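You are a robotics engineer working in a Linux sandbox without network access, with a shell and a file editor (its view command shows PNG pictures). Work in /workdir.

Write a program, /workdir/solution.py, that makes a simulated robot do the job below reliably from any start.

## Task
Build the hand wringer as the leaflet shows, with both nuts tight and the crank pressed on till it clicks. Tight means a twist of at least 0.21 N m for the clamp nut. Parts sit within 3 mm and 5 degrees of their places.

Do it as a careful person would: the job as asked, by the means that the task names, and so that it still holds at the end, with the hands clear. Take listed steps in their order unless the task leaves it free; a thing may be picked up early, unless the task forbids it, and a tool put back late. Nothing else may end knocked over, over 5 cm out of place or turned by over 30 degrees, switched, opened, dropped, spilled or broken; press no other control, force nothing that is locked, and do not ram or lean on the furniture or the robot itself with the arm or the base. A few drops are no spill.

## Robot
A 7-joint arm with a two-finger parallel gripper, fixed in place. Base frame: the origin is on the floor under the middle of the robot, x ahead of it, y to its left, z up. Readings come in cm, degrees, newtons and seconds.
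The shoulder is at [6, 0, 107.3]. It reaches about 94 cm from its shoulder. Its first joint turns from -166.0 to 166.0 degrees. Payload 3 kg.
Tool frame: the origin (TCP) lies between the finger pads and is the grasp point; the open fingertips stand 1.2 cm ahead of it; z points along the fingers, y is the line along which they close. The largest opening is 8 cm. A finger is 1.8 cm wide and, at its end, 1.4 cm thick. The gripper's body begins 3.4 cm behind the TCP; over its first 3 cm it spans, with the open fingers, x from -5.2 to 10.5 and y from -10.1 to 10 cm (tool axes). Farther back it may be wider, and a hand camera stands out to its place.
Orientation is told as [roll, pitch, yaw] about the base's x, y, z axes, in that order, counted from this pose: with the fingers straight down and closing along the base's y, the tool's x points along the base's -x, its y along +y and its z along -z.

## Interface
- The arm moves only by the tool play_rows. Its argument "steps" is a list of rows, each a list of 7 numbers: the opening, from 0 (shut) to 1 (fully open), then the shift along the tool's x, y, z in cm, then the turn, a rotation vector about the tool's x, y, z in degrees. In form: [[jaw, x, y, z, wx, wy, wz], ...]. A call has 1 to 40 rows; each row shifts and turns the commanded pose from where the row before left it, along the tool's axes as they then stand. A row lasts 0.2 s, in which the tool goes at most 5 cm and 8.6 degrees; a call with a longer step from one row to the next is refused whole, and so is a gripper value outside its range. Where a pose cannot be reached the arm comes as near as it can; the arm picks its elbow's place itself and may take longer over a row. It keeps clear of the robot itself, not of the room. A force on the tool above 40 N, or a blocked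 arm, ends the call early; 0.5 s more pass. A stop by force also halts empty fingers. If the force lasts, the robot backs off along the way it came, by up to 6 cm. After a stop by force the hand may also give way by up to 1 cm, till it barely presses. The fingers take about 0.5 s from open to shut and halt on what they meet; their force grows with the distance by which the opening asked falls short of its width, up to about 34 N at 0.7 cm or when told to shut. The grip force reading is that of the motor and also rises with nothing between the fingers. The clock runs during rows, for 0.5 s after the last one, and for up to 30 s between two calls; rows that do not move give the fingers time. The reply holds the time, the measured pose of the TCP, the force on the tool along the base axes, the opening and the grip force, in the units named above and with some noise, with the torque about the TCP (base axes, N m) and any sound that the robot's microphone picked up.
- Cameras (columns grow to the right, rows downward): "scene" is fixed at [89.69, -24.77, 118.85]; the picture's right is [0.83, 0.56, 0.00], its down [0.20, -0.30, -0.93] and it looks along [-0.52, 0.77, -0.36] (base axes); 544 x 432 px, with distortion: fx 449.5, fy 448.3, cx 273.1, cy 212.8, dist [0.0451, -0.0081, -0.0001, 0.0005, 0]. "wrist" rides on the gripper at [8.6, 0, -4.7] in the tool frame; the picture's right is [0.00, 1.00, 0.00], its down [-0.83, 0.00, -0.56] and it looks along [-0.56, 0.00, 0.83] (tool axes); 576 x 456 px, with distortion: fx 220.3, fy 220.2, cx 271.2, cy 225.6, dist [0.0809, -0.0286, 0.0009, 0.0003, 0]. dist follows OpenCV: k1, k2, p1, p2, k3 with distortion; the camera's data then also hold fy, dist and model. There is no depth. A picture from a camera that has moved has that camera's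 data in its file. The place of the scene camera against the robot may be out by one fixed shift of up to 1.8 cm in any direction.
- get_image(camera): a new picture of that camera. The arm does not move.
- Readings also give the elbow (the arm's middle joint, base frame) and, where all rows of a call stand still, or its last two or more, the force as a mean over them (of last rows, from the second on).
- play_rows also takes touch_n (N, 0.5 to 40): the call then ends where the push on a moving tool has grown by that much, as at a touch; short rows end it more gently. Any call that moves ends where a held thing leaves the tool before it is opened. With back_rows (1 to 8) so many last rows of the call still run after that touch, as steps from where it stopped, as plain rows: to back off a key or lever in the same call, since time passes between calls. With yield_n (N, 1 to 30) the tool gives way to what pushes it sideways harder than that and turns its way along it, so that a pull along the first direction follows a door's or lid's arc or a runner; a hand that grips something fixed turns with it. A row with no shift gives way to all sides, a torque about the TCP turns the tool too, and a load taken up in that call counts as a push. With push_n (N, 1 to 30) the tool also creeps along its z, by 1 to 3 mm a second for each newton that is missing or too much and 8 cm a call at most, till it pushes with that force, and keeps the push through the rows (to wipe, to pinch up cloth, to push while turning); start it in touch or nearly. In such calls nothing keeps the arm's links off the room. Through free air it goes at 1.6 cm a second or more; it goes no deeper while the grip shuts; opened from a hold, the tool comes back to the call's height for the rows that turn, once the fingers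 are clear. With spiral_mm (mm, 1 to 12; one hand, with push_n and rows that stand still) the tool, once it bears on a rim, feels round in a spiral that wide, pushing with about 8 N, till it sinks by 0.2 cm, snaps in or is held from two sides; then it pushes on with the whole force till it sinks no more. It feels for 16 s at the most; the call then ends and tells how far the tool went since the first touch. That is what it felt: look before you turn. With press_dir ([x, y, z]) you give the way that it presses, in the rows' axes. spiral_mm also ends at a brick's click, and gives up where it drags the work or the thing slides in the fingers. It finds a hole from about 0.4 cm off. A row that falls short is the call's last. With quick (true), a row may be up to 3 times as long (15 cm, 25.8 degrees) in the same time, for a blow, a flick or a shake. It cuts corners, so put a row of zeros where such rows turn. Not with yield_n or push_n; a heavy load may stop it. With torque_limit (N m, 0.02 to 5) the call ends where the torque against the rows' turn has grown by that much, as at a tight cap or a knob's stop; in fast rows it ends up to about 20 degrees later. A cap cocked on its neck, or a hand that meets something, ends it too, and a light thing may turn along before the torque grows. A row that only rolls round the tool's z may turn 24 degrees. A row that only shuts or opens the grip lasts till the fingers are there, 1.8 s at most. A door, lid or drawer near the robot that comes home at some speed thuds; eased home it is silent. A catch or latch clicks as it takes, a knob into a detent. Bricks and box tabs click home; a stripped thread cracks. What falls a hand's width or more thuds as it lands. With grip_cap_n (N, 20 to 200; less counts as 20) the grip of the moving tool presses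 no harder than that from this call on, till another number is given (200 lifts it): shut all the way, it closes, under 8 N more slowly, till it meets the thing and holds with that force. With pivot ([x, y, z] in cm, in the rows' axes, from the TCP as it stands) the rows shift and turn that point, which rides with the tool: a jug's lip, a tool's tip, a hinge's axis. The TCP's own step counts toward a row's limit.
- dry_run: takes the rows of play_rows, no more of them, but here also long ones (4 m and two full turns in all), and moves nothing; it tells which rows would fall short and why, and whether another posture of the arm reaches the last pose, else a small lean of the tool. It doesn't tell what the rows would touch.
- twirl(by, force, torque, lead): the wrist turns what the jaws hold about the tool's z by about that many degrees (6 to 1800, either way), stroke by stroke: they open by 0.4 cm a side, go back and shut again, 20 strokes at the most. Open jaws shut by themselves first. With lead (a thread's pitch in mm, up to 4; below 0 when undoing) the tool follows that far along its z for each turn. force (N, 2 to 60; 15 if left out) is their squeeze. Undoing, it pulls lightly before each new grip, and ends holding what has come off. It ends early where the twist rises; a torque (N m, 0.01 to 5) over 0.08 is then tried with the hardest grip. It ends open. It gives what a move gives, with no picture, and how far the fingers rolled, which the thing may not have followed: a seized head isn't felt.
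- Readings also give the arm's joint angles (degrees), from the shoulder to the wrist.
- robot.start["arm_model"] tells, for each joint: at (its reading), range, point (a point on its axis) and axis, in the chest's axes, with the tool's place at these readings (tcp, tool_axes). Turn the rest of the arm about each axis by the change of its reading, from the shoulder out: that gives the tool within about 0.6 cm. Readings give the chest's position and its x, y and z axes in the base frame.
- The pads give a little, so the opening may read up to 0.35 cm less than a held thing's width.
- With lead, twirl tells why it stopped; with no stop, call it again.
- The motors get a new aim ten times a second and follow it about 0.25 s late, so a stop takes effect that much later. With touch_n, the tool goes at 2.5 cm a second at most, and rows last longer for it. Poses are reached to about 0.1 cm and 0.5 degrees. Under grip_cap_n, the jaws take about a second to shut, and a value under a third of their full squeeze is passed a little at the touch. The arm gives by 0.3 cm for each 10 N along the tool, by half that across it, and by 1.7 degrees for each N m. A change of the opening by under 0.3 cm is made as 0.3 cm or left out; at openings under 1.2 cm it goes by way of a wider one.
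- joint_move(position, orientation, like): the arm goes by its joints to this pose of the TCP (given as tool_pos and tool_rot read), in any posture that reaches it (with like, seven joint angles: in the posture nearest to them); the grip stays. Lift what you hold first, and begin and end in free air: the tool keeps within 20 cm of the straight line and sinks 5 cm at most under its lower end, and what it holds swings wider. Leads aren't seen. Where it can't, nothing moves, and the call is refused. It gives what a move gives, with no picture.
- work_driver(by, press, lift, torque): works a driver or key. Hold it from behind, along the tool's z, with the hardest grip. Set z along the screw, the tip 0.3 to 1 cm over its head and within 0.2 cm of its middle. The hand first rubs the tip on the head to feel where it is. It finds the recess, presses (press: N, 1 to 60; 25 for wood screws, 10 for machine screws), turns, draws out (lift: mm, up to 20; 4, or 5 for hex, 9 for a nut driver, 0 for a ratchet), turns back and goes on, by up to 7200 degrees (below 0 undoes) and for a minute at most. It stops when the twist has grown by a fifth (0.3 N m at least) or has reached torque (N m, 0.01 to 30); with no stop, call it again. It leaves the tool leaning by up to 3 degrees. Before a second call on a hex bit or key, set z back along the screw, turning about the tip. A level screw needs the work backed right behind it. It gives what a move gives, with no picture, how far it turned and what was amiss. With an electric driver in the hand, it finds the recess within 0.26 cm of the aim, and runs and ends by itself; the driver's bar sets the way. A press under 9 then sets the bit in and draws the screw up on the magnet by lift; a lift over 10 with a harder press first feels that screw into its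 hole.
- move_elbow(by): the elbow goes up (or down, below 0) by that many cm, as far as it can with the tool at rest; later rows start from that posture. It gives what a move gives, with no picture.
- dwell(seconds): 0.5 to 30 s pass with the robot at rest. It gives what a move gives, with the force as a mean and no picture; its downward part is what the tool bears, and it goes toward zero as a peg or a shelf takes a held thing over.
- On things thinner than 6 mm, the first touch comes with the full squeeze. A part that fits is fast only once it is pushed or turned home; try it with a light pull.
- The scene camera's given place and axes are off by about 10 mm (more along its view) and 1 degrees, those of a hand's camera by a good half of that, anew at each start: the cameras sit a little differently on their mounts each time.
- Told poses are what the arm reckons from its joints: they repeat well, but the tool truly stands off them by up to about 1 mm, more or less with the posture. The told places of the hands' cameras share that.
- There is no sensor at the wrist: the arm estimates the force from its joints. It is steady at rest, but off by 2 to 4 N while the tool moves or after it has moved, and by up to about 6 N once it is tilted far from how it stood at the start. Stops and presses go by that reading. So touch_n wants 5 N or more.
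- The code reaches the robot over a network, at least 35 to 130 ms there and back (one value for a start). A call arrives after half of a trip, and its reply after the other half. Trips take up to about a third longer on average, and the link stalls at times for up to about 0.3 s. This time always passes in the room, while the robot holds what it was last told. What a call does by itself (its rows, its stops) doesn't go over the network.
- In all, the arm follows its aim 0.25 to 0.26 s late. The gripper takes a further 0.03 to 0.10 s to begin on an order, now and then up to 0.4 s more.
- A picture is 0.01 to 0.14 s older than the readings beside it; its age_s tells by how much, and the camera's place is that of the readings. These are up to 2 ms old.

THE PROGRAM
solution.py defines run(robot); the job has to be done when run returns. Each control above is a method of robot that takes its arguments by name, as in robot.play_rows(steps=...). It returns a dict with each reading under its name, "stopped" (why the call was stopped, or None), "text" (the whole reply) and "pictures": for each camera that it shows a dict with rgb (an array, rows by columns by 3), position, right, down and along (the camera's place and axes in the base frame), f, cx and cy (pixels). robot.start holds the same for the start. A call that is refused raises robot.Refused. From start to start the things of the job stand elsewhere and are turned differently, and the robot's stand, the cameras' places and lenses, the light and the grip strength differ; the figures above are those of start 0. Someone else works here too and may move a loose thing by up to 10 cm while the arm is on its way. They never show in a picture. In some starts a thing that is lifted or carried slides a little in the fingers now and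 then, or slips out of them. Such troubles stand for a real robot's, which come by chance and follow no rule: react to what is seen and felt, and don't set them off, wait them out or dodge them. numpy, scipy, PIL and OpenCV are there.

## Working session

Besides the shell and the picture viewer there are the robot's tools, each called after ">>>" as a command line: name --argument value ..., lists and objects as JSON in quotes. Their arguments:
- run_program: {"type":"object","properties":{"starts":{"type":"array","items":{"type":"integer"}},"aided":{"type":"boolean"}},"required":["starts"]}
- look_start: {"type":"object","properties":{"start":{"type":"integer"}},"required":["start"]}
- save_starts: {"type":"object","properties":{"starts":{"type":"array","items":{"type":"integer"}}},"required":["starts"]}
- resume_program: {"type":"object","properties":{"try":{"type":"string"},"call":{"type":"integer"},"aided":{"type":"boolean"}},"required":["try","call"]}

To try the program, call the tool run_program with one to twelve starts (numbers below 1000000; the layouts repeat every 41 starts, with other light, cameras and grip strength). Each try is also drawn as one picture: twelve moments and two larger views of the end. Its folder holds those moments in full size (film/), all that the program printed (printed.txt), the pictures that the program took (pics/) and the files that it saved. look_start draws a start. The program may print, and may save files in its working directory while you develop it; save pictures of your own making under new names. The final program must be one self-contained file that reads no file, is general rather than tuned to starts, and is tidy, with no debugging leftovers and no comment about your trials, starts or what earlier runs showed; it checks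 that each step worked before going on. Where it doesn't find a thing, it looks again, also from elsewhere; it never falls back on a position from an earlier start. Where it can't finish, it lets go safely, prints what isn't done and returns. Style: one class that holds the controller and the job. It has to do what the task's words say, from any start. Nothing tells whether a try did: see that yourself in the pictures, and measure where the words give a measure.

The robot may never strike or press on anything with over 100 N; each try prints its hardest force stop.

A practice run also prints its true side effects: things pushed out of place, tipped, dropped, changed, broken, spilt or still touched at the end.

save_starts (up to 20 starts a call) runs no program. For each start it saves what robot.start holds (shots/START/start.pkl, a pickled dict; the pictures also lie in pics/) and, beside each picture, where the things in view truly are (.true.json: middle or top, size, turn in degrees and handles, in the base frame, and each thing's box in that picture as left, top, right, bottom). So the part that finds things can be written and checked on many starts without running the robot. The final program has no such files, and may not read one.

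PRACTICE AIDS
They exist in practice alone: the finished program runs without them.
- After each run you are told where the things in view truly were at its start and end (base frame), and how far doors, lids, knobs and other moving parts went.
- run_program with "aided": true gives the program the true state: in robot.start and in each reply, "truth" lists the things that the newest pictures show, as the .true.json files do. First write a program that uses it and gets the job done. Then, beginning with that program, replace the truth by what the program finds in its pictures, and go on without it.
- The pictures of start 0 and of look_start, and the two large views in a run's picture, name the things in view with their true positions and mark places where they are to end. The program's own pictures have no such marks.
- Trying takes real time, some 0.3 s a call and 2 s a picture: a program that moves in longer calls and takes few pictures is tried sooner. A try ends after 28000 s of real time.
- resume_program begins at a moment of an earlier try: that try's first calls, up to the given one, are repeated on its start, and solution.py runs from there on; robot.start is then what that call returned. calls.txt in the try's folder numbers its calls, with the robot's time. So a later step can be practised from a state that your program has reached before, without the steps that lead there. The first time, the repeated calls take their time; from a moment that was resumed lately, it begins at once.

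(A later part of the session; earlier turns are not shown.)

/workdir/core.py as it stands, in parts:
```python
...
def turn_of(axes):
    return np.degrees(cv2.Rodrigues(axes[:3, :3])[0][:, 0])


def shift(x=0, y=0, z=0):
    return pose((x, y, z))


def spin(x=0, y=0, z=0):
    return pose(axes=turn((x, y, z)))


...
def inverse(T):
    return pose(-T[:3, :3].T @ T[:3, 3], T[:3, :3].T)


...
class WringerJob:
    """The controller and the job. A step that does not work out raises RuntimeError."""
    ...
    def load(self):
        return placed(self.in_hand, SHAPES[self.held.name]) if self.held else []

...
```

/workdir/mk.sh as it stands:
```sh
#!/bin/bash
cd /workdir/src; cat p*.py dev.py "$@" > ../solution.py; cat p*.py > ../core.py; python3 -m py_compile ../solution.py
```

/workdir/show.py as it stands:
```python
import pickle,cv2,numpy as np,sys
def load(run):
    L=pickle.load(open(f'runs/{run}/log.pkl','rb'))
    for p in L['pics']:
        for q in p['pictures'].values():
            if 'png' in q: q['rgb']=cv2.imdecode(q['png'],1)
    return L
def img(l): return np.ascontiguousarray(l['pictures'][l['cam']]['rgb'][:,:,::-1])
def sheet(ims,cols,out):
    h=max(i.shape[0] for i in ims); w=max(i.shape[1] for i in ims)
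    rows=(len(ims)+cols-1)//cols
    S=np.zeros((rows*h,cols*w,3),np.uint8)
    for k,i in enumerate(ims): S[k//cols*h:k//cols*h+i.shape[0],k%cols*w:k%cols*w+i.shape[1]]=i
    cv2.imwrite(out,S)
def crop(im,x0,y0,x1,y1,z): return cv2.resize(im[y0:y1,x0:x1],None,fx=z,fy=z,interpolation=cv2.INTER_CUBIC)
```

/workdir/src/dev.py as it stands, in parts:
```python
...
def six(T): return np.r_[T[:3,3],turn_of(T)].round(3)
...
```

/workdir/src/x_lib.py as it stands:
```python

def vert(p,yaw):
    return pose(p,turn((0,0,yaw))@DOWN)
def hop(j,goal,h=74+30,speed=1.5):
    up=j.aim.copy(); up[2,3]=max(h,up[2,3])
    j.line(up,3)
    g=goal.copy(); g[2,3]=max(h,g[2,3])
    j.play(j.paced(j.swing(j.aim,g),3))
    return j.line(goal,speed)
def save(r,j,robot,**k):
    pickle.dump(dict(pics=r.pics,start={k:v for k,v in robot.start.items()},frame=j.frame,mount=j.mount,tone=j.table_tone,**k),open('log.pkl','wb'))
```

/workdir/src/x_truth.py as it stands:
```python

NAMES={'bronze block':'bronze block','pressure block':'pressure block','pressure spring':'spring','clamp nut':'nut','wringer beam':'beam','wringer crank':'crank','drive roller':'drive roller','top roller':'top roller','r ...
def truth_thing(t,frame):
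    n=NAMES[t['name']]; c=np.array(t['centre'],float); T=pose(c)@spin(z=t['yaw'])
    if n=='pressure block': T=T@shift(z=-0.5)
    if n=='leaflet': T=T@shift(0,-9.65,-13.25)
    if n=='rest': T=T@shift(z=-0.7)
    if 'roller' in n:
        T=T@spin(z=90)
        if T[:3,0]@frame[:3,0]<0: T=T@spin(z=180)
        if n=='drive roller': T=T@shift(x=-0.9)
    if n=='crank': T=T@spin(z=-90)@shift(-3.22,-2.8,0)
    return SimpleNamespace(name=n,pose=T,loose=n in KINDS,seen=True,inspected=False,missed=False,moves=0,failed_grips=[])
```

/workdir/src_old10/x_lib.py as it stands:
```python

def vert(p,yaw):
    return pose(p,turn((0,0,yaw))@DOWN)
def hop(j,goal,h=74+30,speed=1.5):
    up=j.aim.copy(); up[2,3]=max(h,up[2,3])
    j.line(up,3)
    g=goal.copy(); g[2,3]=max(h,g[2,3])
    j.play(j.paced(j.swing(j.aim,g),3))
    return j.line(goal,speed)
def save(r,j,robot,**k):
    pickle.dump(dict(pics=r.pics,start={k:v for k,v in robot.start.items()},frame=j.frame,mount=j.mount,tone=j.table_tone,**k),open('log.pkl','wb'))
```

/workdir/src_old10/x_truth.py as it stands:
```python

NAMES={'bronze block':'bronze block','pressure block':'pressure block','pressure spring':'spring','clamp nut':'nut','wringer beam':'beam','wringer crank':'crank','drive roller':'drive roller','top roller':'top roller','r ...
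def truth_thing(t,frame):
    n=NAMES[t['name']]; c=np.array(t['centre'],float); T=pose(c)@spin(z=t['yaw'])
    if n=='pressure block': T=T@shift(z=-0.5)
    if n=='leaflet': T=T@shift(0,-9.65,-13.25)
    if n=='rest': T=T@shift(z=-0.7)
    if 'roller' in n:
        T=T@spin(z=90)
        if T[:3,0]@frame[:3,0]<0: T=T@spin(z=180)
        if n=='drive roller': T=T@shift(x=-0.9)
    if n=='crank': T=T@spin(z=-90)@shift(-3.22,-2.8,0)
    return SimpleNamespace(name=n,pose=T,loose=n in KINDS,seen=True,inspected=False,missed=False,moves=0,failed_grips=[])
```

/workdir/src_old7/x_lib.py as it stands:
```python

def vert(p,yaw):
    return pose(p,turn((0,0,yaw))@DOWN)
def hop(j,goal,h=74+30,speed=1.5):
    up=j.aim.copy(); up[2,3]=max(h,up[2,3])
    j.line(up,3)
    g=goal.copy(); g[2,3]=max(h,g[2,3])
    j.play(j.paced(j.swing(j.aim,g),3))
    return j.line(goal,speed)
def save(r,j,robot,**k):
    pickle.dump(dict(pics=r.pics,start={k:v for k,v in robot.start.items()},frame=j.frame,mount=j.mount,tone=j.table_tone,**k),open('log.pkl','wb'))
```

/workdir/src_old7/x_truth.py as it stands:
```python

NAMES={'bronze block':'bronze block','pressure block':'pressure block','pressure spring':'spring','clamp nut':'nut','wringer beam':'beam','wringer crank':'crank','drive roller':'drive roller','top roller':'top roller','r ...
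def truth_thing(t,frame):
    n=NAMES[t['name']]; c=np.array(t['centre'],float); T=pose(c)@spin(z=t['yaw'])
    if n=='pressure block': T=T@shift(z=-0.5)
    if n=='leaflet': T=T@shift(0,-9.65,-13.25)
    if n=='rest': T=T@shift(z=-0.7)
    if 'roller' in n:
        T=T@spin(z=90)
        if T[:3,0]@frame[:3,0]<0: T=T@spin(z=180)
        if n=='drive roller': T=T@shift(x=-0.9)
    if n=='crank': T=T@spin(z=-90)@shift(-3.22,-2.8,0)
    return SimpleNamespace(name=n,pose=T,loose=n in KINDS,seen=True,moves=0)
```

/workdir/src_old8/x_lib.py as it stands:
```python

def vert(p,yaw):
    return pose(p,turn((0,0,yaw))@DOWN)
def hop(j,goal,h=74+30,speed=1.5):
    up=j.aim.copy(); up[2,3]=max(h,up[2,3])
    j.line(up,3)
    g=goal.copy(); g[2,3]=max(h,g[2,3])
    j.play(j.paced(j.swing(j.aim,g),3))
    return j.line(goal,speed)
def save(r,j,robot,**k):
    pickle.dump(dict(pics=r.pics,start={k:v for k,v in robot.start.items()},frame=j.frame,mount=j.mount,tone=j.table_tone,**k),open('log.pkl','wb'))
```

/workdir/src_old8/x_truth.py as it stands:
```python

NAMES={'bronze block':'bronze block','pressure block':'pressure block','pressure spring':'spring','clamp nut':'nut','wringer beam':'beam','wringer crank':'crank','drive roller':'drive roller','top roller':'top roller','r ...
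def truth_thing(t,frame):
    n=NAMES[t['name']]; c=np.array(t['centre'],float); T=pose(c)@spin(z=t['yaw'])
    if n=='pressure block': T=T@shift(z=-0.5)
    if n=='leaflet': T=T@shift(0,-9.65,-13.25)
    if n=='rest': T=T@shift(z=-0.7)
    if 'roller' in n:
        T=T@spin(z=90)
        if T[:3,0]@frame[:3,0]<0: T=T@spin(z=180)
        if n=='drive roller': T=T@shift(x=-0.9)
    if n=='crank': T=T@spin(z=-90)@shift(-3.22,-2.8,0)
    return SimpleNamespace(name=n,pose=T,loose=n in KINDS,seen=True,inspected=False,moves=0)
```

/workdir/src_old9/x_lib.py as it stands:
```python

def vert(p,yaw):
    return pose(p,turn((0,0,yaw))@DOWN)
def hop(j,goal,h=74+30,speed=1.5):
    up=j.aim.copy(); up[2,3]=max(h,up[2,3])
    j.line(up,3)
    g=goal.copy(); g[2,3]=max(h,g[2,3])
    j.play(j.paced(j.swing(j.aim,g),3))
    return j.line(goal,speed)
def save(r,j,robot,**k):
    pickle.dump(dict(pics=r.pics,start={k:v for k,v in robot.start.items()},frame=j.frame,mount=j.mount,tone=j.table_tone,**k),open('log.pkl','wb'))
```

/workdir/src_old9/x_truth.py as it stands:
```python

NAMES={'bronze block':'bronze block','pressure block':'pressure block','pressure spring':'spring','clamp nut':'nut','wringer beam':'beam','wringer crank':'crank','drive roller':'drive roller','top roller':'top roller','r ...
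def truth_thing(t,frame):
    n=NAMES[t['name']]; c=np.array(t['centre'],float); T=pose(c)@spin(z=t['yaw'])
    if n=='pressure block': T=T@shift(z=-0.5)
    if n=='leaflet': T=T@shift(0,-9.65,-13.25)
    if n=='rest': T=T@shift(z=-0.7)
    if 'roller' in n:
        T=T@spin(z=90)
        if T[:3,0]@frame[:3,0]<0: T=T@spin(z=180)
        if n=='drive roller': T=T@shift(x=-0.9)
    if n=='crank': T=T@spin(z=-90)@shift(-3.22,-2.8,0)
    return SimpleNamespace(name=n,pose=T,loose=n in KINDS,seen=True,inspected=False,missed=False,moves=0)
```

```bash
cd /workdir; cut -c1-520 runs/045_start211/log.txt
```

```text
  #1 play_rows {'steps': 1} t 0.8 p [52.95, 6.2, 110.03] [-0.1, 0.1, 0.1] F [-1.3, -0.4, -0.5] M [0.07, -0.03, -0.06] w 8.0 0.0 q [6, -14, 1, 130, 0, 64, 7] 
  #2 play_rows {'steps': 21} t 5.7 p [31.36, 40.31, 108.4] [0.0, 12.0, 57.6] F [0.0, -0.5, 2.1] M [0.37, -0.06, -0.1] w 8.0 0.1 q [31, -6, 26, 121, 3, 76, -2] 
  #4 play_rows {'steps': 16} t 10.0 p [30.9, 43.17, 103.98] [0.0, 6.1, -19.8] F [0.2, 1.0, 1.3] M [0.06, 0.08, 0.21] w 8.0 0.1 q [27, -7, 30, 130, 11, 58, 71] 
  #6 play_rows {'steps': 7} t 12.0 p [30.96, 43.12, 113.99] [0.0, 6.1, -19.9] F [1.0, -0.1, 0.9] M [0.27, 0.2, -0.01] w 8.0 0.0 q [27, -12, 29, 120, 12, 73, 71] 
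  #7 joint_move {'position': [12.291469177961176, 57.77526128649443, 114.00033965971099], 'orientation': [-0.007188287814569702, 19.166843342212875, 30.107768420714628], 'like': [78.87761717560265, 11.785931726582936, -0.13012397577226228, 91.83897357715209, 14.284802558881466, 89.33505915158146, 46.84659691039859]} t 14.2 p [12.33, 57.75, 113.96] [0.0, 19.0, 29.9] F [-0.5, 0.5, 1.8] M [0.18, -0.17, 0.04] w 8.0 0.1 q [78, 12, 0, 92, 14, 89, 47] 
  #8 play_rows {'steps': 6} t 16.0 p [12.24, 57.8, 104.69] [0.1, 19.5, 30.4] F [-1.1, 0.1, 1.7] M [0.26, -0.06, 0.01] w 8.0 0.2 q [78, 14, 2, 102, 15, 77, 44] 
  #10 play_rows {'steps': 19} t 20.4 p [45.51, 44.61, 104.01] [0.3, 29.3, 45.3] F [-1.1, 0.7, -1.2] M [0.11, 0.07, 0.19] w 8.0 0.1 q [54, 30, -9, 78, 5, 101, 0] 
  #12 play_rows {'steps': 14} t 23.9 p [50.65, 17.63, 104.09] [0.0, 19.3, 55.3] F [0.2, -1.0, 0.8] M [0.28, 0.24, 0.02] w 8.0 0.1 q [43, 0, -18, 121, -10, 76, -26] 
  #14 play_rows {'steps': 12} t 26.9 p [45.29, 30.57, 103.96] [0.1, 6.3, 120.1] F [-0.2, -1.6, -0.6] M [0.47, 0.04, -0.05] w 8.0 0.2 q [50, -6, -10, 130, -9, 57, -75] 
[15 27] frame [ 38.913  38.83   73.984  -0.004   0.002 -45.022] mount [ 0.254 -0.43  -0.431 -0.569  0.664  0.332] unseen []
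[15 27] awkward ['bronze block'] cpu 27
[15 27] STEP bronze block call 15
[15 27] shove bronze block [  6.3 -25.5   1.1] ('rating 0.70', array([-0.8,  0.1, 54.9,  0.9, 62.3]), array([ 4.9, -2.5, -0. ])) cpu 160
  #16 play_rows {'steps': 7} t 58.9 p [45.26, 30.55, 113.97] [0.1, 6.3, 120.1] F [-0.7, -1.3, 0.6] M [0.33, 0.03, -0.02] w 8.0 0.1 q [54, -11, -13, 120, -9, 72, -76] 
  #17 joint_move {'position': [43.90612945174972, 29.44358777451335, 128.98412230732865], 'orientation': [-1.1746927077220732e-08, -0.0003609691452634308, 37.82152626600018], 'like': [37.81518996175219, -12.631183826008513, 0.0, 100.41108784616038, -0.00253552431447687, 92.21865036330088, 0.00010501804911134272]} t 61.4 p [43.86, 29.38, 129.01] [0.1, -0.1, 37.9] F [0.4, 0.1, 0.8] M [0.03, 0.34, 0.14] w 8.0 0.0 q [41, -13, -2, 100, 0, 92, 0] 
  #18 joint_move {'position': [39.88744903943991, 24.832781028154837, 113.98431067357852], 'orientation': [-0.3636730250988389, 0.7190657881383571, 54.885616688873874], 'like': [-76.24000088259062, 45.64361635879423, 127.83111909004045, 131.08004796677488, -34.92040538364952, 83.379791567966, 12.006746446277377]} t 65.9 p [39.89, 24.82, 113.97] [-0.3, 0.9, 54.8] F [2.7, -1.1, 0.0] M [0.41, 0.36, -0.04] w 8.0 0.1 q [-75, 47, 127, 131, -36, 84, 13] 
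  #19 play_rows {'steps': 17} t 70.3 p [28.47, 16.5, 82.49] [-0.5, 0.5, 54.9] F [-1.5, 2.0, 1.8] M [-0.01, -0.04, 0.28] w 8.0 0.0 q [-90, 12, 112, 174, -47, 16, 14] out of reach, approached as far as the arm can: row 17 (row 17: the arm would meet the robot's body; short by 0.4 cm and 0.0 degrees) 
  #20 play_rows {'steps': 13, 'touch_n': 6} t 71.4 p [28.55, 16.52, 82.06] [-0.5, 0.5, 54.9] F [-1.3, 1.9, 1.5] M [-0.04, 0.08, 0.17] w 8.0 0.1 q [-87, 10, 110, 174, -45, 14, 12] out of reach, approached as far as the arm can: row 2 (row 2: the arm would meet the robot's body; short by 0.4 cm and 0.0 degrees) 
bronze block: the arm fell short
  #21 play_rows {'steps': 1} t 72.1 p [28.55, 16.51, 82.06] [-0.5, 0.5, 54.9] F [-1.7, 1.7, 1.6] M [-0.02, 0.06, 0.18] w 8.0 0.1 q [-87, 10, 110, 174, -45, 14, 12] 
[21 72] shove bronze block [  6.3 -25.5   1.1] ('rating 0.64', array([ -3.8,  16.5,  37.8,   1.1, -26.9]), array([ 4.9, -2.5, -0. ])) cpu 309
  #22 play_rows {'steps': 40, 'touch_n': 8} t 102.9 p [28.55, 16.51, 82.06] [-0.5, 0.5, 54.9] F [-1.8, 1.6, 1.4] M [-0.02, 0.05, 0.19] w 8.0 0.1 q [-87, 10, 110, 174, -45, 14, 12] out of reach, approached as far as the arm can: row 1 (row 1: the arm would meet the robot's body; short by 0.5 cm and 0.0 degrees) 
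bronze block: the arm fell short
[22 103] shove bronze block [  6.3 -25.5   1.1] ('rating 0.63', array([-5.6, 20.4, 37.8,  1.2, 32.8]), array([5.1, 2. , 0. ])) cpu 408
  #23 play_rows {'steps': 40, 'touch_n': 8} t 133.6 p [28.55, 16.51, 82.06] [-0.5, 0.5, 54.9] F [-1.6, 1.4, 1.5] M [0.01, 0.06, 0.17] w 8.0 0.0 q [-87, 10, 110, 174, -45, 14, 12] out of reach, approached as far as the arm can: row 1 (row 1: the arm would meet the robot's body; short by 0.5 cm and 0.0 degrees) 
bronze block: the arm fell short
[23 134] shove bronze block [  6.3 -25.5   1.1] ('rating 0.61', array([14.8, 22.1, 29.4,  1.3, 10.5]), array([ 4.9, -2.5, -0. ])) cpu 555
  #24 play_rows {'steps': 40, 'touch_n': 8} t 164.4 p [28.55, 16.51, 82.06] [-0.5, 0.5, 54.9] F [-1.7, 1.3, 1.4] M [0.0, 0.07, 0.18] w 8.0 0.0 q [-87, 10, 110, 174, -45, 14, 12] out of reach, approached as far as the arm can: row 1 (row 1: the arm would meet the robot's body; short by 0.5 cm and 0.0 degrees) 
bronze block: the arm fell short
[24 164] shove bronze block [  6.3 -25.5   1.1] ('rating 0.63', array([-4.2, 21.7, 37.2,  1.3, 44.6]), array([5.1, 2. , 0. ])) cpu 652
  #25 play_rows {'steps': 40, 'touch_n': 8} t 195.1 p [28.54, 16.51, 82.06] [-0.5, 0.5, 54.9] F [-1.7, 1.4, 1.5] M [0.0, 0.06, 0.19] w 8.0 0.1 q [-87, 10, 110, 174, -45, 14, 12] out of reach, approached as far as the arm can: row 1 (row 1: the arm would meet the robot's body; short by 0.5 cm and 0.0 degrees) 
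bronze block: the arm fell short
Stopped: gave up on the bronze block. Not fitted: bronze block, bronze block, drive roller, top roller, pressure block, pressure block, spring, spring, beam, nut, nut, crank.
  #26 play_rows {'steps': 40, 'touch_n': 8} t 196.0 p [28.55, 16.51, 82.06] [-0.5, 0.5, 54.9] F [-1.7, 1.4, 1.5] M [0.0, 0.07, 0.19] w 8.0 0.2 q [-87, 10, 110, 174, -45, 14, 12] out of reach, approached as far as the arm can: row 1 (row 1: the arm would meet the robot's body; short by 0.5 cm and 0.0 degrees) 
```

```bash
cd /workdir; cat src/p0_geometry.py; cat src/p1_models.py
```

```text
"""Builds the hand wringer of the leaflet. Lengths are in cm, angles in degrees."""
from collections import namedtuple
from contextlib import suppress
from copy import copy
from functools import lru_cache, partial
from itertools import chain, cycle, islice, product
from types import SimpleNamespace

import cv2
import numpy as np
from scipy.spatial import cKDTree
from scipy.spatial.transform import Rotation


# ---------------------------------------------------------------- poses and solids

def pose(point=(0, 0, 0), axes=None):
    T = np.eye(4)
    T[:3, 3] = point
    if axes is not None:
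        T[:3, :3] = axes
    return T


def turn(vector):
    return cv2.Rodrigues(np.radians(np.asarray(vector, float)))[0]


def turn_of(axes):
    return np.degrees(cv2.Rodrigues(axes[:3, :3])[0][:, 0])


def shift(x=0, y=0, z=0):
    return pose((x, y, z))


def spin(x=0, y=0, z=0):
    return pose(axes=turn((x, y, z)))


def nudge(six):
    return pose(six[:3], turn(six[3:]))


def inverse(T):
    return pose(-T[:3, :3].T @ T[:3, 3], T[:3, :3].T)


def apply(T, points):
    return np.asarray(points, float) @ T[:3, :3].T + T[:3, 3]


def apply_all(poses, points):
    poses = np.asarray(poses)
    return points @ poses[:, :3, :3].transpose(0, 2, 1) + poses[:, None, :3, 3]


def apart(A, B):
    """Distance and angle between two poses."""
    return np.linalg.norm(A[:3, 3] - B[:3, 3]), np.linalg.norm(turn_of(inverse(A) @ B))


def blend(A, B, share):
    axes = A[:3, :3] @ turn(share * turn_of(inverse(A) @ B))
    return pose(A[:3, 3] + share * (B[:3, 3] - A[:3, 3]), axes)


def straight(A, B):
    """Poses close together on the straight way from A to B."""
    distance, angle = apart(A, B)
    return [blend(A, B, share) for share in np.linspace(0, 1, 2 + int(max(distance / 2, angle / 7)))]


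def lean(T):
    """How far the pose's z stands from the vertical, either way up."""
    return np.degrees(np.arccos(min(1, abs(T[2, 2]))))


def unit(v):
    return v / (np.linalg.norm(v, axis=-1, keepdims=True) + 1e-12)


def cross(a, b):
    return np.array([a[1] * b[2] - a[2] * b[1], a[2] * b[0] - a[0] * b[2], a[0] * b[1] - a[1] * b[0]])


def bearing(v):
    return np.degrees(np.arctan2(v[1], v[0]))


def wrap(angle, low=-180):
    return (angle - low) % 360 + low


def foremost(candidates, count=1):
    return sorted(candidates, key=lambda candidate: -candidate.rating)[:count]


Solid = namedtuple("Solid", "round pose half paint")


def box(x, y, z, paint):
    spans = np.array([x, y, z], float)
    return Solid(False, pose(spans.mean(1)), np.abs(spans[:, 1] - spans[:, 0]) / 2, paint)


def rod(a, b, radius, paint):
    a, b = np.array(a, float), np.array(b, float)
    z = unit(b - a)
    x = unit(np.cross((0, 1, 0) if abs(z[1]) < 0.9 else (1, 0, 0), z))
    half = np.array([radius, radius, np.linalg.norm(b - a) / 2])
    return Solid(True, pose((a + b) / 2, np.c_[x, np.cross(z, x), z]), half, paint)


def placed(T, solids):
    return [Solid(s.round, T @ s.pose, s.half, s.paint) for s in solids]


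def skin(solids, gap):
    """Points about `gap` apart on the surfaces of the solids."""
    clouds = []
    for s in solids:
        ticks = [np.linspace(-h, h, int(np.ceil(2 * h / gap)) + 1) for h in s.half]
        if s.round:
            a = np.linspace(0, 2 * np.pi, max(8, int(6.3 * s.half[0] / gap)), endpoint=False)
            rings = [(s.half[0], z) for z in ticks[2]]
            rings += [(s.half[0] / 2, z) for z in ticks[2][[0, -1]]]
            points = np.vstack([np.c_[r * np.cos(a), r * np.sin(a), z + 0 * a] for r, z in rings])
        else:
            points = np.stack(np.meshgrid(*ticks), -1).reshape(-1, 3)
            points = points[(np.abs(points) > s.half - 1e-6).any(1)]
        clouds.append(apply(s.pose, points))
    return np.vstack(clouds)


def depth_outside(solid, points):
    """Signed distance of each point from the solid."""
    p = np.abs((points - solid.pose[:3, 3]) @ solid.pose[:3, :3])
    if solid.round:
        d = np.c_[np.hypot(p[:, 0], p[:, 1]), p[:, 2]] - solid.half[1:]
    else:
        d = p - solid.half
    return np.linalg.norm(np.maximum(d, 0), axis=1) + np.minimum(d.max(1), 0)


def lowest(solid):
    """The height of the solid's lowest point."""
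    up = np.abs(solid.pose[2, :3]) * solid.half
    return solid.pose[2, 3] - (np.hypot(up[0], up[1]) + up[2] if solid.round else up.sum())


def cast(solids, eye, rays):
    """For each ray the index of the first solid that it meets (-1: none), and the distance."""
    reach, first = np.full(len(rays), np.inf), np.full(len(rays), -1)
    for i, s in enumerate(solids):
        p = (eye - s.pose[:3, 3]) @ s.pose[:3, :3]
        d = rays @ s.pose[:3, :3]
        d[np.abs(d) < 1e-9] = 1e-9
        a, b = (-s.half - p) / d, (s.half - p) / d
        enter, leave = np.minimum(a, b).max(1), np.maximum(a, b).min(1)
        if s.round:
            aa, bb = (d[:, :2] ** 2).sum(1), d[:, :2] @ p[:2]
            root = np.sqrt(np.maximum(bb * bb - aa * (p[:2] @ p[:2] - s.half[0] ** 2), 0))
            enter, leave = np.maximum(enter, (-bb - root) / aa), np.minimum(leave, (root - bb) / aa)
        hit = (enter < leave) & (enter > 0) & (enter < reach)
        reach[hit], first[hit] = enter[hit], i
    return first, reach


def outline(solid, eye, gap):
    """Points and tangents of the outline that the solid shows to the eye."""
    e, h = (eye - solid.pose[:3, 3]) @ solid.pose[:3, :3], solid.half
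    points, tangents, lines = [np.zeros((0, 3))], [np.zeros((0, 3))], []
    if solid.round:
        r, away = h[0], np.hypot(e[0], e[1])
        if away > r:
            for a in np.arctan2(e[1], e[0]) + np.array([1, -1]) * np.arccos(r / away):
                lines.append((np.array([r * np.cos(a), r * np.sin(a), 0]), 2))
        a = np.linspace(0, 2 * np.pi, max(8, int(6.3 * r / gap)), endpoint=False)
        c, s = np.cos(a), np.sin(a)
        for end in (1, -1):
            rim = (c * e[0] + s * e[1] > r) != (end * e[2] > h[2])
            points.append(np.c_[r * c, r * s, end * h[2] + 0 * a][rim])
            tangents.append(np.c_[-s, c, 0 * a][rim])
    else:
        bevel = 0 if solid.paint == "pad" else min(0.08, h.min())
        for k, u, v in product(range(3), (1, -1), (1, -1)):
            i, j = (k + 1) % 3, (k + 2) % 3
            if (u * e[i] > h[i]) != (v * e[j] > h[j]):
                middle, out = np.zeros(3), np.zeros(3)
                middle[[i, j]] = u * (h[i] - bevel), v * (h[j] - bevel)
                out[[i, j]] = middle[j] - e[j], e[i] - middle[i]
                lines.append((middle + bevel * unit(out) * np.sign(out[i] * u + out[j] * v), k))
    for middle, k in lines:
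        n = max(1, int(2 * h[k] / gap))
        along = np.eye(3)[k]
        points.append(middle + np.outer((np.arange(n) * 2 + 1) / n - 1, along * h[k]))
        tangents.append(np.tile(along, (n, 1)))
    return apply(solid.pose, np.vstack(points)), np.vstack(tangents) @ solid.pose[:3, :3].T



# ---------------------------------------------------------------- the kit and the robot
# The frame's axes: x along the rollers toward the crank, y toward the studs, z up from the table.

TABLE = 74.0
CHEEK, POST_TOP, SLOT_FOOT = 11.0, 17.2, 5.35
STUD_Y, STUD_TOP = 2.1, 19.8
DRIVE_Z, STUB_END = 8.37, 14.0
PITCH, NUT_WIDTH = 1.0, 2.9
SIDES = (1, -1)


def block(half, flange_top, paint):
    flanges = [box((0.56 * k, 0.92 * k), (-1.5, 1.5), (0.3 - half, flange_top), paint) for k in SIDES]
    return [box((-0.57, 0.57), (-0.75, 0.75), (-half, half), paint), *flanges]


def roller(paint):
    steps = ((9.8, 1.9, paint), (10.3, 1.0, "steel"), (12.2, 0.75, "steel"))
    return [rod((-x, 0, 0), (x, 0, 0), r, p) for x, r, p in steps]


def cheek(side):
    return placed(shift(x=side * CHEEK), [
        box((-0.49, 0.49), (-3.39, -0.87), (1, POST_TOP), "green"),
        box((-0.49, 0.49), (0.87, 3.39), (1, POST_TOP), "green"),
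        box((-0.49, 0.49), (-3.2, 3.2), (1, SLOT_FOOT), "green"),
        rod((0, STUD_Y, POST_TOP), (0, STUD_Y, STUD_TOP), 0.3, "steel")])


SHAPES = {
    "frame": [box((-13, 13), (-5.5, 5.5), (0, 1), "green"), *cheek(1), *cheek(-1),
              box((-6.2, 6.2), (-4.7, -3), (1, 1.02), "lettering"),
              *placed(shift(z=3) @ spin(x=28), [box((-10.5, 10.5), (-3.7, 3.7), (-0.1, 0.1), "tray")])],
    "leaflet": [*placed(spin(x=54), [box((-21, 21), (0, 32.8), (-0.2, 0), "paper")]),
                box((-20, 20), (12, 19), (0, 15), "stand")],
    "rest": [box((-8.3, 8.3), (-0.7, 0.7), (0, 0.8), "rest"),
             *[box((6.6 * k, 8.3 * k), (-5.9, 5.9), (0, 0.8), "rest") for k in SIDES],
             *[box((6.6 * k, 8.3 * k), (y - 0.6, y + 0.6), (0.8, 1.4), "rest")
               for k in SIDES for y in (-5.2, -1.3, 1.3, 5.2)]],
    "bronze block": block(1.1, 0.8, "bronze"),
    "drive roller": roller("cream") + [rod((12, 0, 0), (STUB_END, 0, 0), 0.58, "steel")],
    "top roller": roller("blue"),
    "pressure block": block(0.9, 0.9, "red") + [rod((0, 0, 0), (0, 0, z), r, "red")
                                                for z, r in ((1.72, 0.45), (1.9, 0.3))],
    "spring": [rod((0, 0, -0.97), (0, 0, 0.97), 0.73, "wire"), rod((0, 0, -1.2), (0, 0, 1.2), 0.02, "axis")],
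    "beam": [box((-12.5, 12.5), (-2.3, 2.3), (-0.6, 0.6), "wood")],
    "nut": [rod((0, 0, -0.3), (0, 0, 0.8), 1.44, "black"), rod((0, 0, -0.8), (0, 0, -0.3), 0.9, "black")],
    "crank": [rod((2.55, 5.6, 0), (6.4, 5.6, 0), 1.0, "red"), rod((2.28, 5.6, 0), (6.68, 5.6, 0), 0.7, "red"),
              box((1.7, 2.22), (0, 6.3), (-0.7, 0.7), "green"), rod((0, 0, 0), (2.2, 0, 0), 1.0, "green")],
}
SKINS = {name: skin(solids, 1.0 if name == "leaflet" else 0.5) for name, solids in SHAPES.items()}
SIZES = {name: np.linalg.norm(points[:, :2], axis=1).max() for name, points in SKINS.items()}

# A pinch: a point of the part, the part's axis along which the jaws shut, the width there, and how far
# the TCP stays behind that point.
Pinch = namedtuple("Pinch", "point axis width back")
Kind = namedtuple("Kind", [
    "count",
    "pinches",
    "twins",    # the turns that leave it looking the same
    "seat",     # where it belongs, in the frame's axes
    "lean",     # how far the hand may lean when it puts it there
    "mouth",    # how far short of its seat it can first catch on a rim
    "entered",  # how far short of its seat it counts as being in
    "sure",     # the share of its outline that has to fit from afar
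    "close",    # the same from close by
    "alike",    # the share of its paint that has to show
    "slid"])    # the least slide in the fingers that a picture can tell

SAME, HALF_TURN = [np.eye(4)], [np.eye(4), spin(z=180)]
ROUND = [spin(z=angle) for angle in range(0, 360, 15)]
ROLLED = [spin(x=angle) for angle in (0, 11, -11)]
MIDDLE = (0, 0, 0)
BLOCK_PINCHES = [Pinch(MIDDLE, 0, 1.9, 0.8), Pinch(MIDDLE, 1, 3.0, 0.6)]
ROLLER_PINCHES = [Pinch((k * x, 0, 0), 1, 3.8, 0) for x in (1.8, 3.2, 4.6) for k in SIDES]
BEAM_PINCHES = [Pinch((x, 0, 0), 1, 4.6, 0.7) for x in (0, -3, 3, -5, 5, -7.5, 7.5)]
CRANK_PINCHES = [Pinch((5.1, 5.6, 0), 1, 2.0, 0), Pinch((1.93, 2.9, 0), 0, 0.5, 0.3),
                 Pinch((1.1, 0, 0), 0, 2.2, 0.3), Pinch((0.7, 0, 0), 1, 2.0, 0.3)]
KINDS = {
    "bronze block": Kind(2, BLOCK_PINCHES + [Pinch(MIDDLE, 2, 2.2, 0.6)], HALF_TURN + [spin(x=180), spin(y=180)],
                         (CHEEK, 0, 6.5), 52, 11.8, 10.8, 0.4, 0.65, 0.6, 0.3),
    "drive roller": Kind(1, ROLLER_PINCHES, ROLLED, (0, 0, DRIVE_Z), 22, 9.3, 0.3, 0.42, 0.3, 0.3, 0.2),
    "top roller": Kind(1, ROLLER_PINCHES, ROLLED + [spin(z=180) @ way for way in ROLLED],
                       (0, 0, 12.12), 22, 5.6, 0.3, 0.6, 0.6, 0.6, 0.2),
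    "pressure block": Kind(2, BLOCK_PINCHES, HALF_TURN, (CHEEK, 0, 13.8), 52, 4.3, 3.3, 0.45, 0.68, 0.6, 0.3),
    "spring": Kind(2, [Pinch(MIDDLE, 0, 1.5, 0.8)], ROUND + [spin(x=180) @ way for way in ROUND],
                   (CHEEK, 0, 15.9), 52, 1.0, 0.75, 0.38, 0.35, 0.4, 0.7),
    "beam": Kind(1, BEAM_PINCHES, SAME + [spin(y=180)], (0, 1.02, 17.9), 22, 2.5, 0.3, 0.62, 0.5, 0.5, 0.2),
    "nut": Kind(2, [Pinch(MIDDLE, 0, 3.0, 0.7), Pinch(MIDDLE, 2, 1.6, 0.6)], ROUND,
                (CHEEK, STUD_Y, 19.3), 3, 1.3, 0.9, 0.48, 0.42, 0.6, 0.3),
    "crank": Kind(1, CRANK_PINCHES, SAME, (12.3, 0, DRIVE_Z), 60, 1.7, 1.2, 0.62, 0.6, 0.6, 0.15),
}


def resting(name, *turns):
    """The ways in which the part can lie on the table, the most upright first."""
    ways = [spin(*way) for way in (MIDDLE, *turns)]
    return [shift(z=-min(map(lowest, placed(way, SHAPES[name])))) @ way for way in ways]


ASLANT, ON_END, ON_FACE, OVER = (0, 39, 0), (90, 0, 0), (0, 90, 0), (180, 0, 0)
RESTING = {
    "top roller": [shift(z=2.7)] + resting("top roller"),
    "drive roller": [shift(z=2.7)] + resting("drive roller"),
    "beam": resting("beam", ON_END),
    "crank": resting("crank", OVER),
    "bronze block": resting("bronze block", ASLANT, ON_END, ON_FACE),
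    "pressure block": resting("pressure block", ASLANT, ON_END, ON_FACE, (140, 0, 0)),
    "nut": resting("nut", (43, 0, 0), ON_END, OVER),
    "spring": resting("spring", ON_END),
}
TWIRLS = [(360, 0.33), (1080, 0.33), (1080, 0.33)] + [(360, twist) for twist in (0.33, 0.33, 0.3, 0.3, 0.27, 0.27)]
BEAM_HOLES = [(side * CHEEK, 1.09, 0.55) for side in SIDES]
STEPS = [(name, side) for name, kind in KINDS.items() for side in SIDES[:kind.count]]

# Views for the hand camera: the point looked at, the heading from the frame's y, the dip and the distance.
SURVEY = [((-3, 0, 6), -65, 62, 32), ((-32, -2, 0), -15, 75, 40), ((0, 6, 4), 0, 85, 33),
          ((22, -4, 0), 10, 75, 38), ((3, 0, 6), 75, 62, 32)]
WIDER_SURVEY = [((x, y, 0), heading, 75, 36) for x, y, heading in (
    (0, -18, 20), (28, -14, 60), (36, 8, 40), (18, 10, 70), (-18, 10, -60), (-38, 8, -30), (-30, -16, -50))]

DOWN = np.diag([-1.0, 1.0, -1.0])
CAMERA = pose((8.59, 0, -4.7), turn((0, -34.18, 0)) @ turn((0, 0, 90)))
PALM = [box((-1.9, 1.9), (-10.1, 10.0), (-6.4, -3.4), "hand"),
        box((-2.4, 2.4), (-10.2, 10.1), (-10.4, -6.4), "hand"),
        box((-5.2, -2), (-2.1, 2.1), (-8.2, -4.4), "hand"),
        *placed(CAMERA, [box((-1.3, 1.3), (-1.25, 1.25), (-3.1, -0.7), "hand")]),
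        rod((9, 0, -6.9), (2.5, 0, -10), 0.65, "hand"),
        box((-3.2, 3.2), (-9.2, 0), (-14.5, -10.4), "hand"),
        box((-1.2, 1.2), (0, 10.8), (-12.5, -8), "hand"),
        rod((0, 0, -8), (0, 0, -10), 3.3, "hand"),
        rod((0, 0, -10), (0, 0, -26), 4.5, "hand")]
FOREARM = [rod((0, 2, 0), (0, 12.6, 0), 5.5, "arm"), rod((0, 0, -26), (0, 0, -17), 5.6, "arm"),
           rod((0, 8, -19), (0, 9.5, -3), 3.8, "arm")]
WRIST = [rod((0, -4.7, 0), (0, 5, 0), 5.0, "arm"), box((-8.8, 0), (-4.7, 4.6), (-4.8, 4.8), "arm")]
HOVER, OPEN_AIR, SHOVE, SWIVEL = (0, 0, 6), 40, 5.5, 142
SLACKS = (0, 0.15, 0.4)
ELBOWS = (0, 30, -30, 60, -60, 85, -85)
SEARCH = [0.14 * np.array([0.866 * i, j + i / 2]) for i, j in product(range(-3, 4), repeat=2) if abs(i + j) < 4]
MARGINS = {"pad": 0.1, "finger": 0.1, "hand": 0.25, "arm": 0.9}


@lru_cache
def fingers(width):
    solids = []
    for k in SIDES:
        solids += placed(shift(y=k * width / 2), [
            box((-0.88, 0.88), (0, 0.85 * k), (-0.45, 1.15), "pad"),
            box((-0.88, 0.88), (0.85 * k, 1.42 * k), (-0.45, 1.15), "finger"),
            *placed(shift(0, 1.42 * k, -0.45) @ spin(x=26 * k), [box((-1, 1), (-0.9 * k, 0), (-2.7, 0), "finger")]),
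            box((-1.05, 1.05), (1.2 * k, 2.65 * k), (-3.4, -2.8), "finger")])
    return solids


@lru_cache(8)
def cloud_of(places):
    """A search tree of the points on the things with these names and flattened poses."""
    return cKDTree(np.vstack([np.zeros((1, 3))] + [apply(np.reshape(T, (4, 4)), SKINS[name]) for name, T in places]))


def thing(name, T, seen=True):
    return SimpleNamespace(name=name, pose=T, loose=name in KINDS, seen=seen, inspected=False, missed=False,
                           moves=0, failed_grips=[])


def shape_of(item):
    return placed(item.pose, SHAPES[item.name])
```

```bash
cd /workdir; ls runs | grep -E "start(6|47|88|211)$"; head -30 runs/040_start47/log.txt | cut -c1-300; grep -l "robot's body" runs/*/log.txt runs/*/printed.txt; cat kin.py
```

```text
009_start6
040_start47
044_start211
045_start211
[12 22] frame [ 38.81   38.876  74.001  -0.004   0.003 -44.977] mount [ 0.51  -0.327  0.341 -0.112  0.504 -0.087] unseen []
[12 22] awkward ['bronze block'] cpu 33
[12 22] STEP bronze block call 12
[12 22] take bronze block [21.4 -7.4  1.1] lean 0 w 1.9 jaw 3.9 q3 0 plan_seating cpu 67
[14 57]   fit settle 1 [ 0.13 -0.07  0.   -0.   -0.    0.93] q0.90
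[19 64]   hold w 1.83 truth-est (tool) [-0.12 -0.02  0.  ] tilt0
[21 69]   hold w 1.83 truth-est (tool) [-0.07  0.    0.08] tilt0
[24 77]   touch 6 at [10.98  0.13 18.2 ] F [-0.4  0.7  1.1]
[27 80]   touch 6 at [11.17  0.03 18.29] F [0.2 0.5 1.4]
[30 84]   touch 6 at [10.94  0.16 17.9 ] F [-0.3  2.4  0.3]
  #32 play_rows {'steps': 3} t 89.0 p [46.58, 31.24, 90.7] [0.3, 0.1, -135.1] F [-0.6, 0.0, 1.5] M [0.1, -0.15, -0.09] w 2.73 0.1 q [24, 9, 13, 135, -4, 36, -184] heard: thud thud
[34 91]   painted 88 0.93
[34 91]   seated truth-seat [ 0.01  0.   -0.  ] tilt0
[34 91] STEP bronze block call 34
[34 91] take top roller [ -1.5 -19.    2.7] lean 0 w 3.8 jaw 5.8 q3 -0 plan_setting_down cpu 138
[40 136]   fit settle 1 [ 0.1  -0.13 -0.04  0.    0.   -0.02] q0.97
[40 136]   fit settle 2 [-0.07  0.07 -0.03 -0.   -0.   -0.  ] q0.95
[45 145]   hold w 3.74 truth-est (tool) [ 0.03 -0.1  -0.02] tilt90
[49 157]   hold w 3.74 truth-est (tool) [ 0.07  0.05 -0.06] tilt90
[53 165] take bronze block [  6.3 -25.5   1.1] lean 21 w 3.0 jaw 5.0 q3 2 plan_setting_down cpu 142
[55 174]   fit settle 1 [-0.04 -0.08 -0.   -0.    0.    0.2 ] q0.88
[60 181]   hold w 2.96 truth-est (tool) [-0.07  0.04  0.01] tilt0
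[62 184]   hold w 2.96 truth-est (tool) [-0.1  -0.02 -0.05] tilt0
[66 192] take bronze block [24.  -8.   1.1] lean 0 w 1.9 jaw 3.9 q3 0 plan_seating cpu 143
[68 196]   fit settle 1 [-0.16  0.15  0.   -0.    0.   -0.37] q0.90
[73 203]   hold w 1.83 truth-est (tool) [-0.01 -0.02  0.05] tilt0
[75 210]   hold w 1.83 truth-est (tool) [-0.04 -0.01  0.02] tilt0
  #79 play_rows {'steps': 3} t 221.1 p [31.02, 46.66, 90.63] [0.1, 0.1, 45.1] F [-0.8, -0.1, 0.9] M [0.04, -0.07, 0.08] w 2.73 0.1 q [50, 11, 12, 131, -4, 38, 19] heard: thud thud
[81 223]   painted 89 0.79
[81 223]   seated truth-seat [ 0.02  0.08 -0.  ] tilt0
runs/045_start211/log.txt
"""offline kinematic rehearsal: true layout, no pictures, no contact"""
import os; os.environ['OMP_NUM_THREADS']=os.environ['OPENBLAS_NUM_THREADS']='1'
from sv import *
import time,traceback
cv2.setNumThreads(1)
exec(open('src/x_truth.py').read())
D=pickle.load(open('layouts.pkl','rb'))
class Bot:
    class Refused(Exception): pass
    def __init__(s,S): s.start=S
    def reply(s,T,q,**k):
        return {'tool_pos':T[:3,3],'tool_rot':Rotation.from_matrix(T[:3,:3]@DOWN).as_euler('xyz',degrees=True),'width':s.job.width,'joint angles':q,'stopped':None,'text':'rose to the torque',**k}
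    def joint_move(s,position,orientation,like):
        T=pose(position,Rotation.from_euler('xyz',orientation,degrees=True).as_matrix()@DOWN); s.job.jm+=1
        q=s.job.follow(like,T,0)
        if q is None: raise s.Refused('joint_move')
        g=min(s.job.arm_gap(x,s.job.width,s.job.load()) for x in np.linspace(s.job.joints,q,12))
        if g<2.9: s.job.note('!jmgap%.1f'%g)
        return s.reply(T,q)
    def twirl(s,by,**k):
        T=s.job.tool; q=s.job.joints
        for a in np.linspace(0,np.random.uniform(-60,60),6):
            q2=s.job.follow(q,T@spin(z=a))
            if q2 is not None: q,T2=q2,T@spin(z=a)
        s.turned=0 if by==360 and getattr(s,'turned',0)>2000 else getattr(s,'turned',0); s.turned+=by
        return s.reply(T2,q,text='rose to the torque' if s.turned>2000 else '')
class Kin(WringerJob):
    def __init__(s,n,verbose=False):
        S,F,m=D[n]; b=Bot(S); b.job=s; super().__init__(b); s.n=n; s.F=F; s.m=m; s.jm=0; s.ev=[]; s.v=verbose; s.gripw=None; s.rows=0
    def note(s,x):
        s.ev.append(x)
        if s.v: print(x,flush=True)
    def xy(s,T): return '(%.0f,%.0f)r%.0f'%(*apply(inverse(s.frame),T[:3,3])[:2],s.polar(T)[1])
    def play(s,poses,**k):
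        for T in poses:
            q=s.follow(s.joints,T,0); s.rows+=1
            if q is None:
                s.note('!SHORT@'+traceback.extract_stack()[-3].name); return 'the arm fell short'
            s.joints,s.tool,s.aim=q,T,T
        s.width=s.jaw if s.jaw>0 or s.gripw is None else s.gripw-.08
        s.clicked=True
    def look(s,camera='wrist'): return True
    def settle(s,name,T,*a): return T,1
    def notice_changes(s,v): return False
    def check_hold(s): pass
    def search(s,lost): pass
    def confirm(s,part,seat,side):
        part.pose,part.loose=seat,False
        spot=apply(inverse(s.frame),part.pose[:3,3])
        if part.name in('bronze block',): next(s.views_round([(spot,h,62,24) for h in (55*side,-55*side,0)]))
        return True
    def shows(s,part,side): return True
    def low_ways(s,goal):
        for i,w in enumerate(super().low_ways(goal)): s.way='L%d'%i; yield w
    def direct_ways(s,goal):
        for i,w in enumerate(super().direct_ways(goal)): s.way='D%d'%i; yield w
    def change_posture(s,q): s.way='JM'; super().change_posture(q)
    def travel(s,*a):
        x=s.xy(s.aim); super().travel(*a)
        if s.held and (s.way[0]=='J' or SIZES[s.held.name]<10): s.note('%s:%s'%(s.held.name[:2],s.way)+(x if s.way[0]!='L' else ''))
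    def take(s,part,grip):
        s.gripw=grip.width
        s.note('%s%s%s'%(part.name[:3],'' if lean(grip.tool)<20 and abs(grip.joints[2])<20 else '[l%.0f e%.0f]'%(lean(grip.tool),grip.joints[2]),'' if grip.plan.func.__name__=='plan_seating' else '>'+s.xy(part.pose)))
        if grip.span>grip.width: s.note('ROUGH%.1f'%grip.cost)
        super().take(part,grip)
    def hang_crank(s):
        c=next(t for t in s.things if t.name=='crank'); T=c.pose; super().hang_crank()
        if c.pose is T: s.note('!nohang')
        return True
    def take_stock(s):
        s.line(s.raised(s.aim,s.table+36,0),3); s.frame=F=s.F
        s.look_from_above(F[:3,3],bearing(F[:3,3]-s.shoulder),68,44)
        k=len(list(s.views_round(SURVEY)))
        if k<5: s.note('!views%d'%k)
        s.things=[thing('frame',F)]+[truth_thing(t,F) for t in s.m]; have=[t.name for t in s.things]
        if 'rest' not in have:
            a,b=(t for t in s.things if t.name.endswith('roller'))
            s.things.append(thing('rest',pose((*(a.pose+b.pose)[:2,3]/2,74),a.pose[:3,:3])))
        if 'leaflet' not in have:
            ys=[(apply(inverse(F)@t.pose,SKINS[t.name])) for t in s.things if t.loose]; P=np.vstack(ys); P=P[abs(P[:,0])<22]
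            s.things.append(thing('leaflet',F@shift(0,max(17.5,P[:,1].max()+2.5))))
        s.map_room(); P=s.cloud.data[1:]; s.ground=cv2.convexHull(P[P[:,2]<76.5,:2].astype(np.float32))
    def persist(s,what,action,tries=10):
        def act():
            try: return action()
            except (RuntimeError,s.robot.Refused) as e:
                st=[f.name for f in traceback.extract_tb(e.__traceback__)]
                s.note('!%s@%s'%(str(e).replace(' ','_'),st[-2] if st[-1] in('travel','line','go') else st[-1]))
                if 'no way to take' in str(e):
                    s.note(' '.join(s.xy(t.pose) for t in s.things if t.name==what and t.loose))
                    pickle.dump({k:v for k,v in s.__dict__.items() if k!='robot'},open('/tmp/stuck%d.pkl'%s.n,'wb'))
                    raise KeyboardInterrupt
                if s.ev.count(s.ev[-1])>2: raise KeyboardInterrupt
                raise
        super().persist(what,act,6)
def one(n,verbose=False):
    import io,contextlib
    np.random.seed(n); t=time.process_time(); j=Kin(n,verbose); f=io.StringIO()
    try:
        with contextlib.redirect_stdout(sys.stdout if verbose else f): j.build()
    except KeyboardInterrupt: pass
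    except Exception: j.note(traceback.format_exc())
    ok='is built' in f.getvalue()
    return '%2d %s %3.0fs jm%d %s'%(n,'ok  ' if ok else 'FAIL',time.process_time()-t,j.jm,' '.join(e for e in j.ev if len(e)>3))
if __name__=='__main__':
    from multiprocessing import Pool
    ns=[int(a) for a in sys.argv[1:]] or range(41)
    with Pool(2) as p:
        for r in p.imap(one,ns): print(r,flush=True)
```

```bash
cd /workdir; python3 -c "
import pickle
d=pickle.load(open('runs/045_start211/log.pkl','rb'))
print(d['start']['arm_model']); print(d['start']['text'][:1500])"; cat sv.py
```

```text
{'at': [6.55, -13.79, 0.93, 130.08, 0.18, 63.79, 7.3], 'range': [[-164.0, 164.0], [-99.0, 99.0], [-164.0, 164.0], [6.0, 174.0], [-164.0, 164.0], [-33.0, 179.0], [-209.0, 119.0]], 'point': [[6.0, 0.0, 0.0], [6.0, 0.0, 0.0], [-1.48, -0.86, 30.69], [6.46, 0.19, 32.66], [44.23, 5.1, 23.04], [44.23, 5.1, 23.04], [52.94, 6.21, 12.33]], 'axis': [[0.0, 0.0, 1.0], [-0.1141, 0.9935, 0.0], [-0.2368, -0.0272, 0.9712], [-0.1299, 0.9915, -0.0039], [0.8892, 0.1147, -0.443], [-0.1285, 0.9917, -0.0011], [-0.0013, -0.0012, -1.0]], 'slides': [False, False, False, False, False, False, False], 'tcp': [52.93, 6.2, 2.33], 'tool_axes': [[-1.0, -0.0014, 0.0013], [-0.0014, 1.0, -0.0012], [-0.0013, -0.0012, -1.0]]}
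clock: 0.0
tool_pos: [52.92, 6.18, 109.62]
tool_rot: [-0.1, 0.1, 0.1]
ft_force: [0.0, 0.0, 0.0]
wrist_torque: [0.0, 0.0, 0.0]
width: 8.0
grip_force: 0.0
joint angles: [6.6, -13.8, 0.9, 130.1, 0.2, 63.8, 7.3]
elbow: [6.5, 0.21, 139.98]
chest position: [-0.01, 0.01, 107.31]
chest axes: [[1.0, 0.0, 0.0], [0.0, 1.0, 0.0], [0.0, 0.0, 1.0]]
from show import *
from core import *
import glob
np.set_printoptions(suppress=True,linewidth=160)
def six(T): return np.r_[T[:3,3],turn_of(T)].round(3)
def merged(L):
    out=[]
    for ts in [L['start'].get('truth') or []]+[l['truth'] or [] for l in L['pics']]:
        for t in ts:
            if not any(o['name']==t['name'] and np.linalg.norm(np.subtract(o['centre'],t['centre']))<1 for o in out): out.append(t)
    return out
def job(L):
    class R: start=L['start']; Refused=KeyError
    j=WringerJob(R); j.mount=L['mount']; j.table_tone=L['tone']; j.frame=L['frame']; j.table=j.frame[2,3]
    return j
def view(j,l):
    j.width=l['width']; return j.view_of(l['pictures'][l['cam']],l['cam']=='wrist')
def dots(im,v,P,c,z=1):
    for u in project(v,P): cv2.circle(im,tuple(int(x) for x in np.rint((u+.5)*z-.5)),1,c,-1)
```

```bash
cd /workdir; cat > src/e_body.py <<'EOF'

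def run(robot):
    j=WringerJob(robot)
    print(j.joints, six(j.tool))
    def rows(poses,start):
        out=[]
        for T in poses:
            step,start=inverse(start)@T,T
            out.append([float(v) for v in (1,*step[:3,3],*turn_of(step))])
        return out
    for name,d in dict(xp=(1,0,0),xm=(-1,0,0),yp=(0,1,0),ym=(0,-1,0),zp=(0,0,1),zm=(0,0,-1),out=(.8,.6,0),outup=(.56,.42,.7)).items():
        r=robot.dry_run(steps=rows([shift(*(k*np.array(d)))@j.tool for k in (0.5,1,2,3,4,6)],j.tool))
        print(name,r['text'][:400].replace('\n',' | '))
    for a in (-1,1):
        r=robot.dry_run(steps=rows([j.tool@spin(z=a*k) for k in (3,6,12,20,28,36)],j.tool))
        print('roll',a,r['text'][:400].replace('\n',' | '))
    print({k:v for k,v in r.items() if k not in ('pictures','text','truth')})
EOF
./mk.sh x_lib.py e_body.py
```

```text
(no output)
```

>>> resume_program --try "045_start211" --call 21

```text
start 211: the program ran to its end; ended at 73 s after 10 calls; force stops 0; side effects: none; picture: runs/046_start211/film.png
truly, at the start (base frame, cm): drive roller middle [29.5, 30.5, 76.7], turned -134.0 degrees; top roller middle [24.4, 26.5, 76.7], turned -134.0 degrees; bronze block middle [25.3, 16.4, 75.1], turned 50.0 degrees; pressure block middle [17.8, 51.1, 75.4], turned -61.0 degrees; pressure spring middle [51.9, 39.4, 75.2], turned -87.0 degrees; bronze block middle [48.8, 18.5, 75.1], turned -140.0 degrees; pressure block middle [61.3, 29.4, 75.4], turned 33.0 degrees; pressure spring middle [36.5, 30.8, 75.2], turned -112.0 degrees; wringer beam middle [8.8, 58.8, 74.6], turned 53.0 degrees; clamp nut middle [55.5, 23.8, 74.8], turned -80.0 degrees; clamp nut middle [60.6, 17.0, 74.8], turned -46.0 degrees;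 wringer crank middle [25.7, 54.6, 75.0], turned 43.0 degrees
truly, at the end (base frame, cm): drive roller middle [29.5, 30.5, 76.7], turned -134.0 degrees; top roller middle [24.4, 26.5, 76.7], turned -134.0 degrees; bronze block middle [25.3, 16.4, 75.1], turned 50.0 degrees; pressure block middle [17.8, 51.1, 75.4], turned -61.0 degrees; pressure spring middle [51.9, 39.4, 75.2], turned -87.0 degrees; bronze block middle [48.8, 18.5, 75.1], turned -140.0 degrees; pressure block middle [61.3, 29.4, 75.4], turned 33.0 degrees; pressure spring middle [36.5, 30.8, 75.2], turned -112.0 degrees; wringer beam middle [8.8, 58.8, 74.6], turned 53.0 degrees; clamp nut middle [55.5, 23.8, 74.8], turned -80.0 degrees; clamp nut middle [60.6, 17.0, 74.8], turned -46.0 degrees; wringer crank middle [25.7, 54.6, 75.0], turned 43.0 degrees; roller rest middle [26.5, 28.7, 74.7], turned -44.0 degrees
[-87.4   9.5 109.7 173.7 -45.1  13.6  12. ] [  28.58    16.54    82.06    82.879 -159.541    1.058]
xp every row is in reach
xm would fall short: row 1, 2, 3, 4, 5, 6 (row 1: the arm would meet the robot's body; short by 0.5 cm and 0.0 degrees; another posture of the arm reaches the last pose)
yp every row is in reach
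ym would fall short: row 1, 2, 3, 4, 5, 6 (row 1: the arm would meet the robot's body; short by 0.5 cm and 0.0 degrees; another posture of the arm reaches the last pose)
zp would fall short: row 4, 5, 6 (row 4: the arm would meet the robot's body; short by 0.9 cm and 0.0 degrees; another posture of the arm reaches the last pose)
zm would fall short: row 1, 2, 3, 4, 5, 6 (row 1: the arm would meet the robot's body; short by 0.5 cm and 0.0 degrees; another posture of the arm reaches the last pose)
out every row is in reach
outup every row is in reach
roll -1 every row is in reach
roll 1 every row is in reach
{'stopped': None, 'every row is in reach': ''}
```

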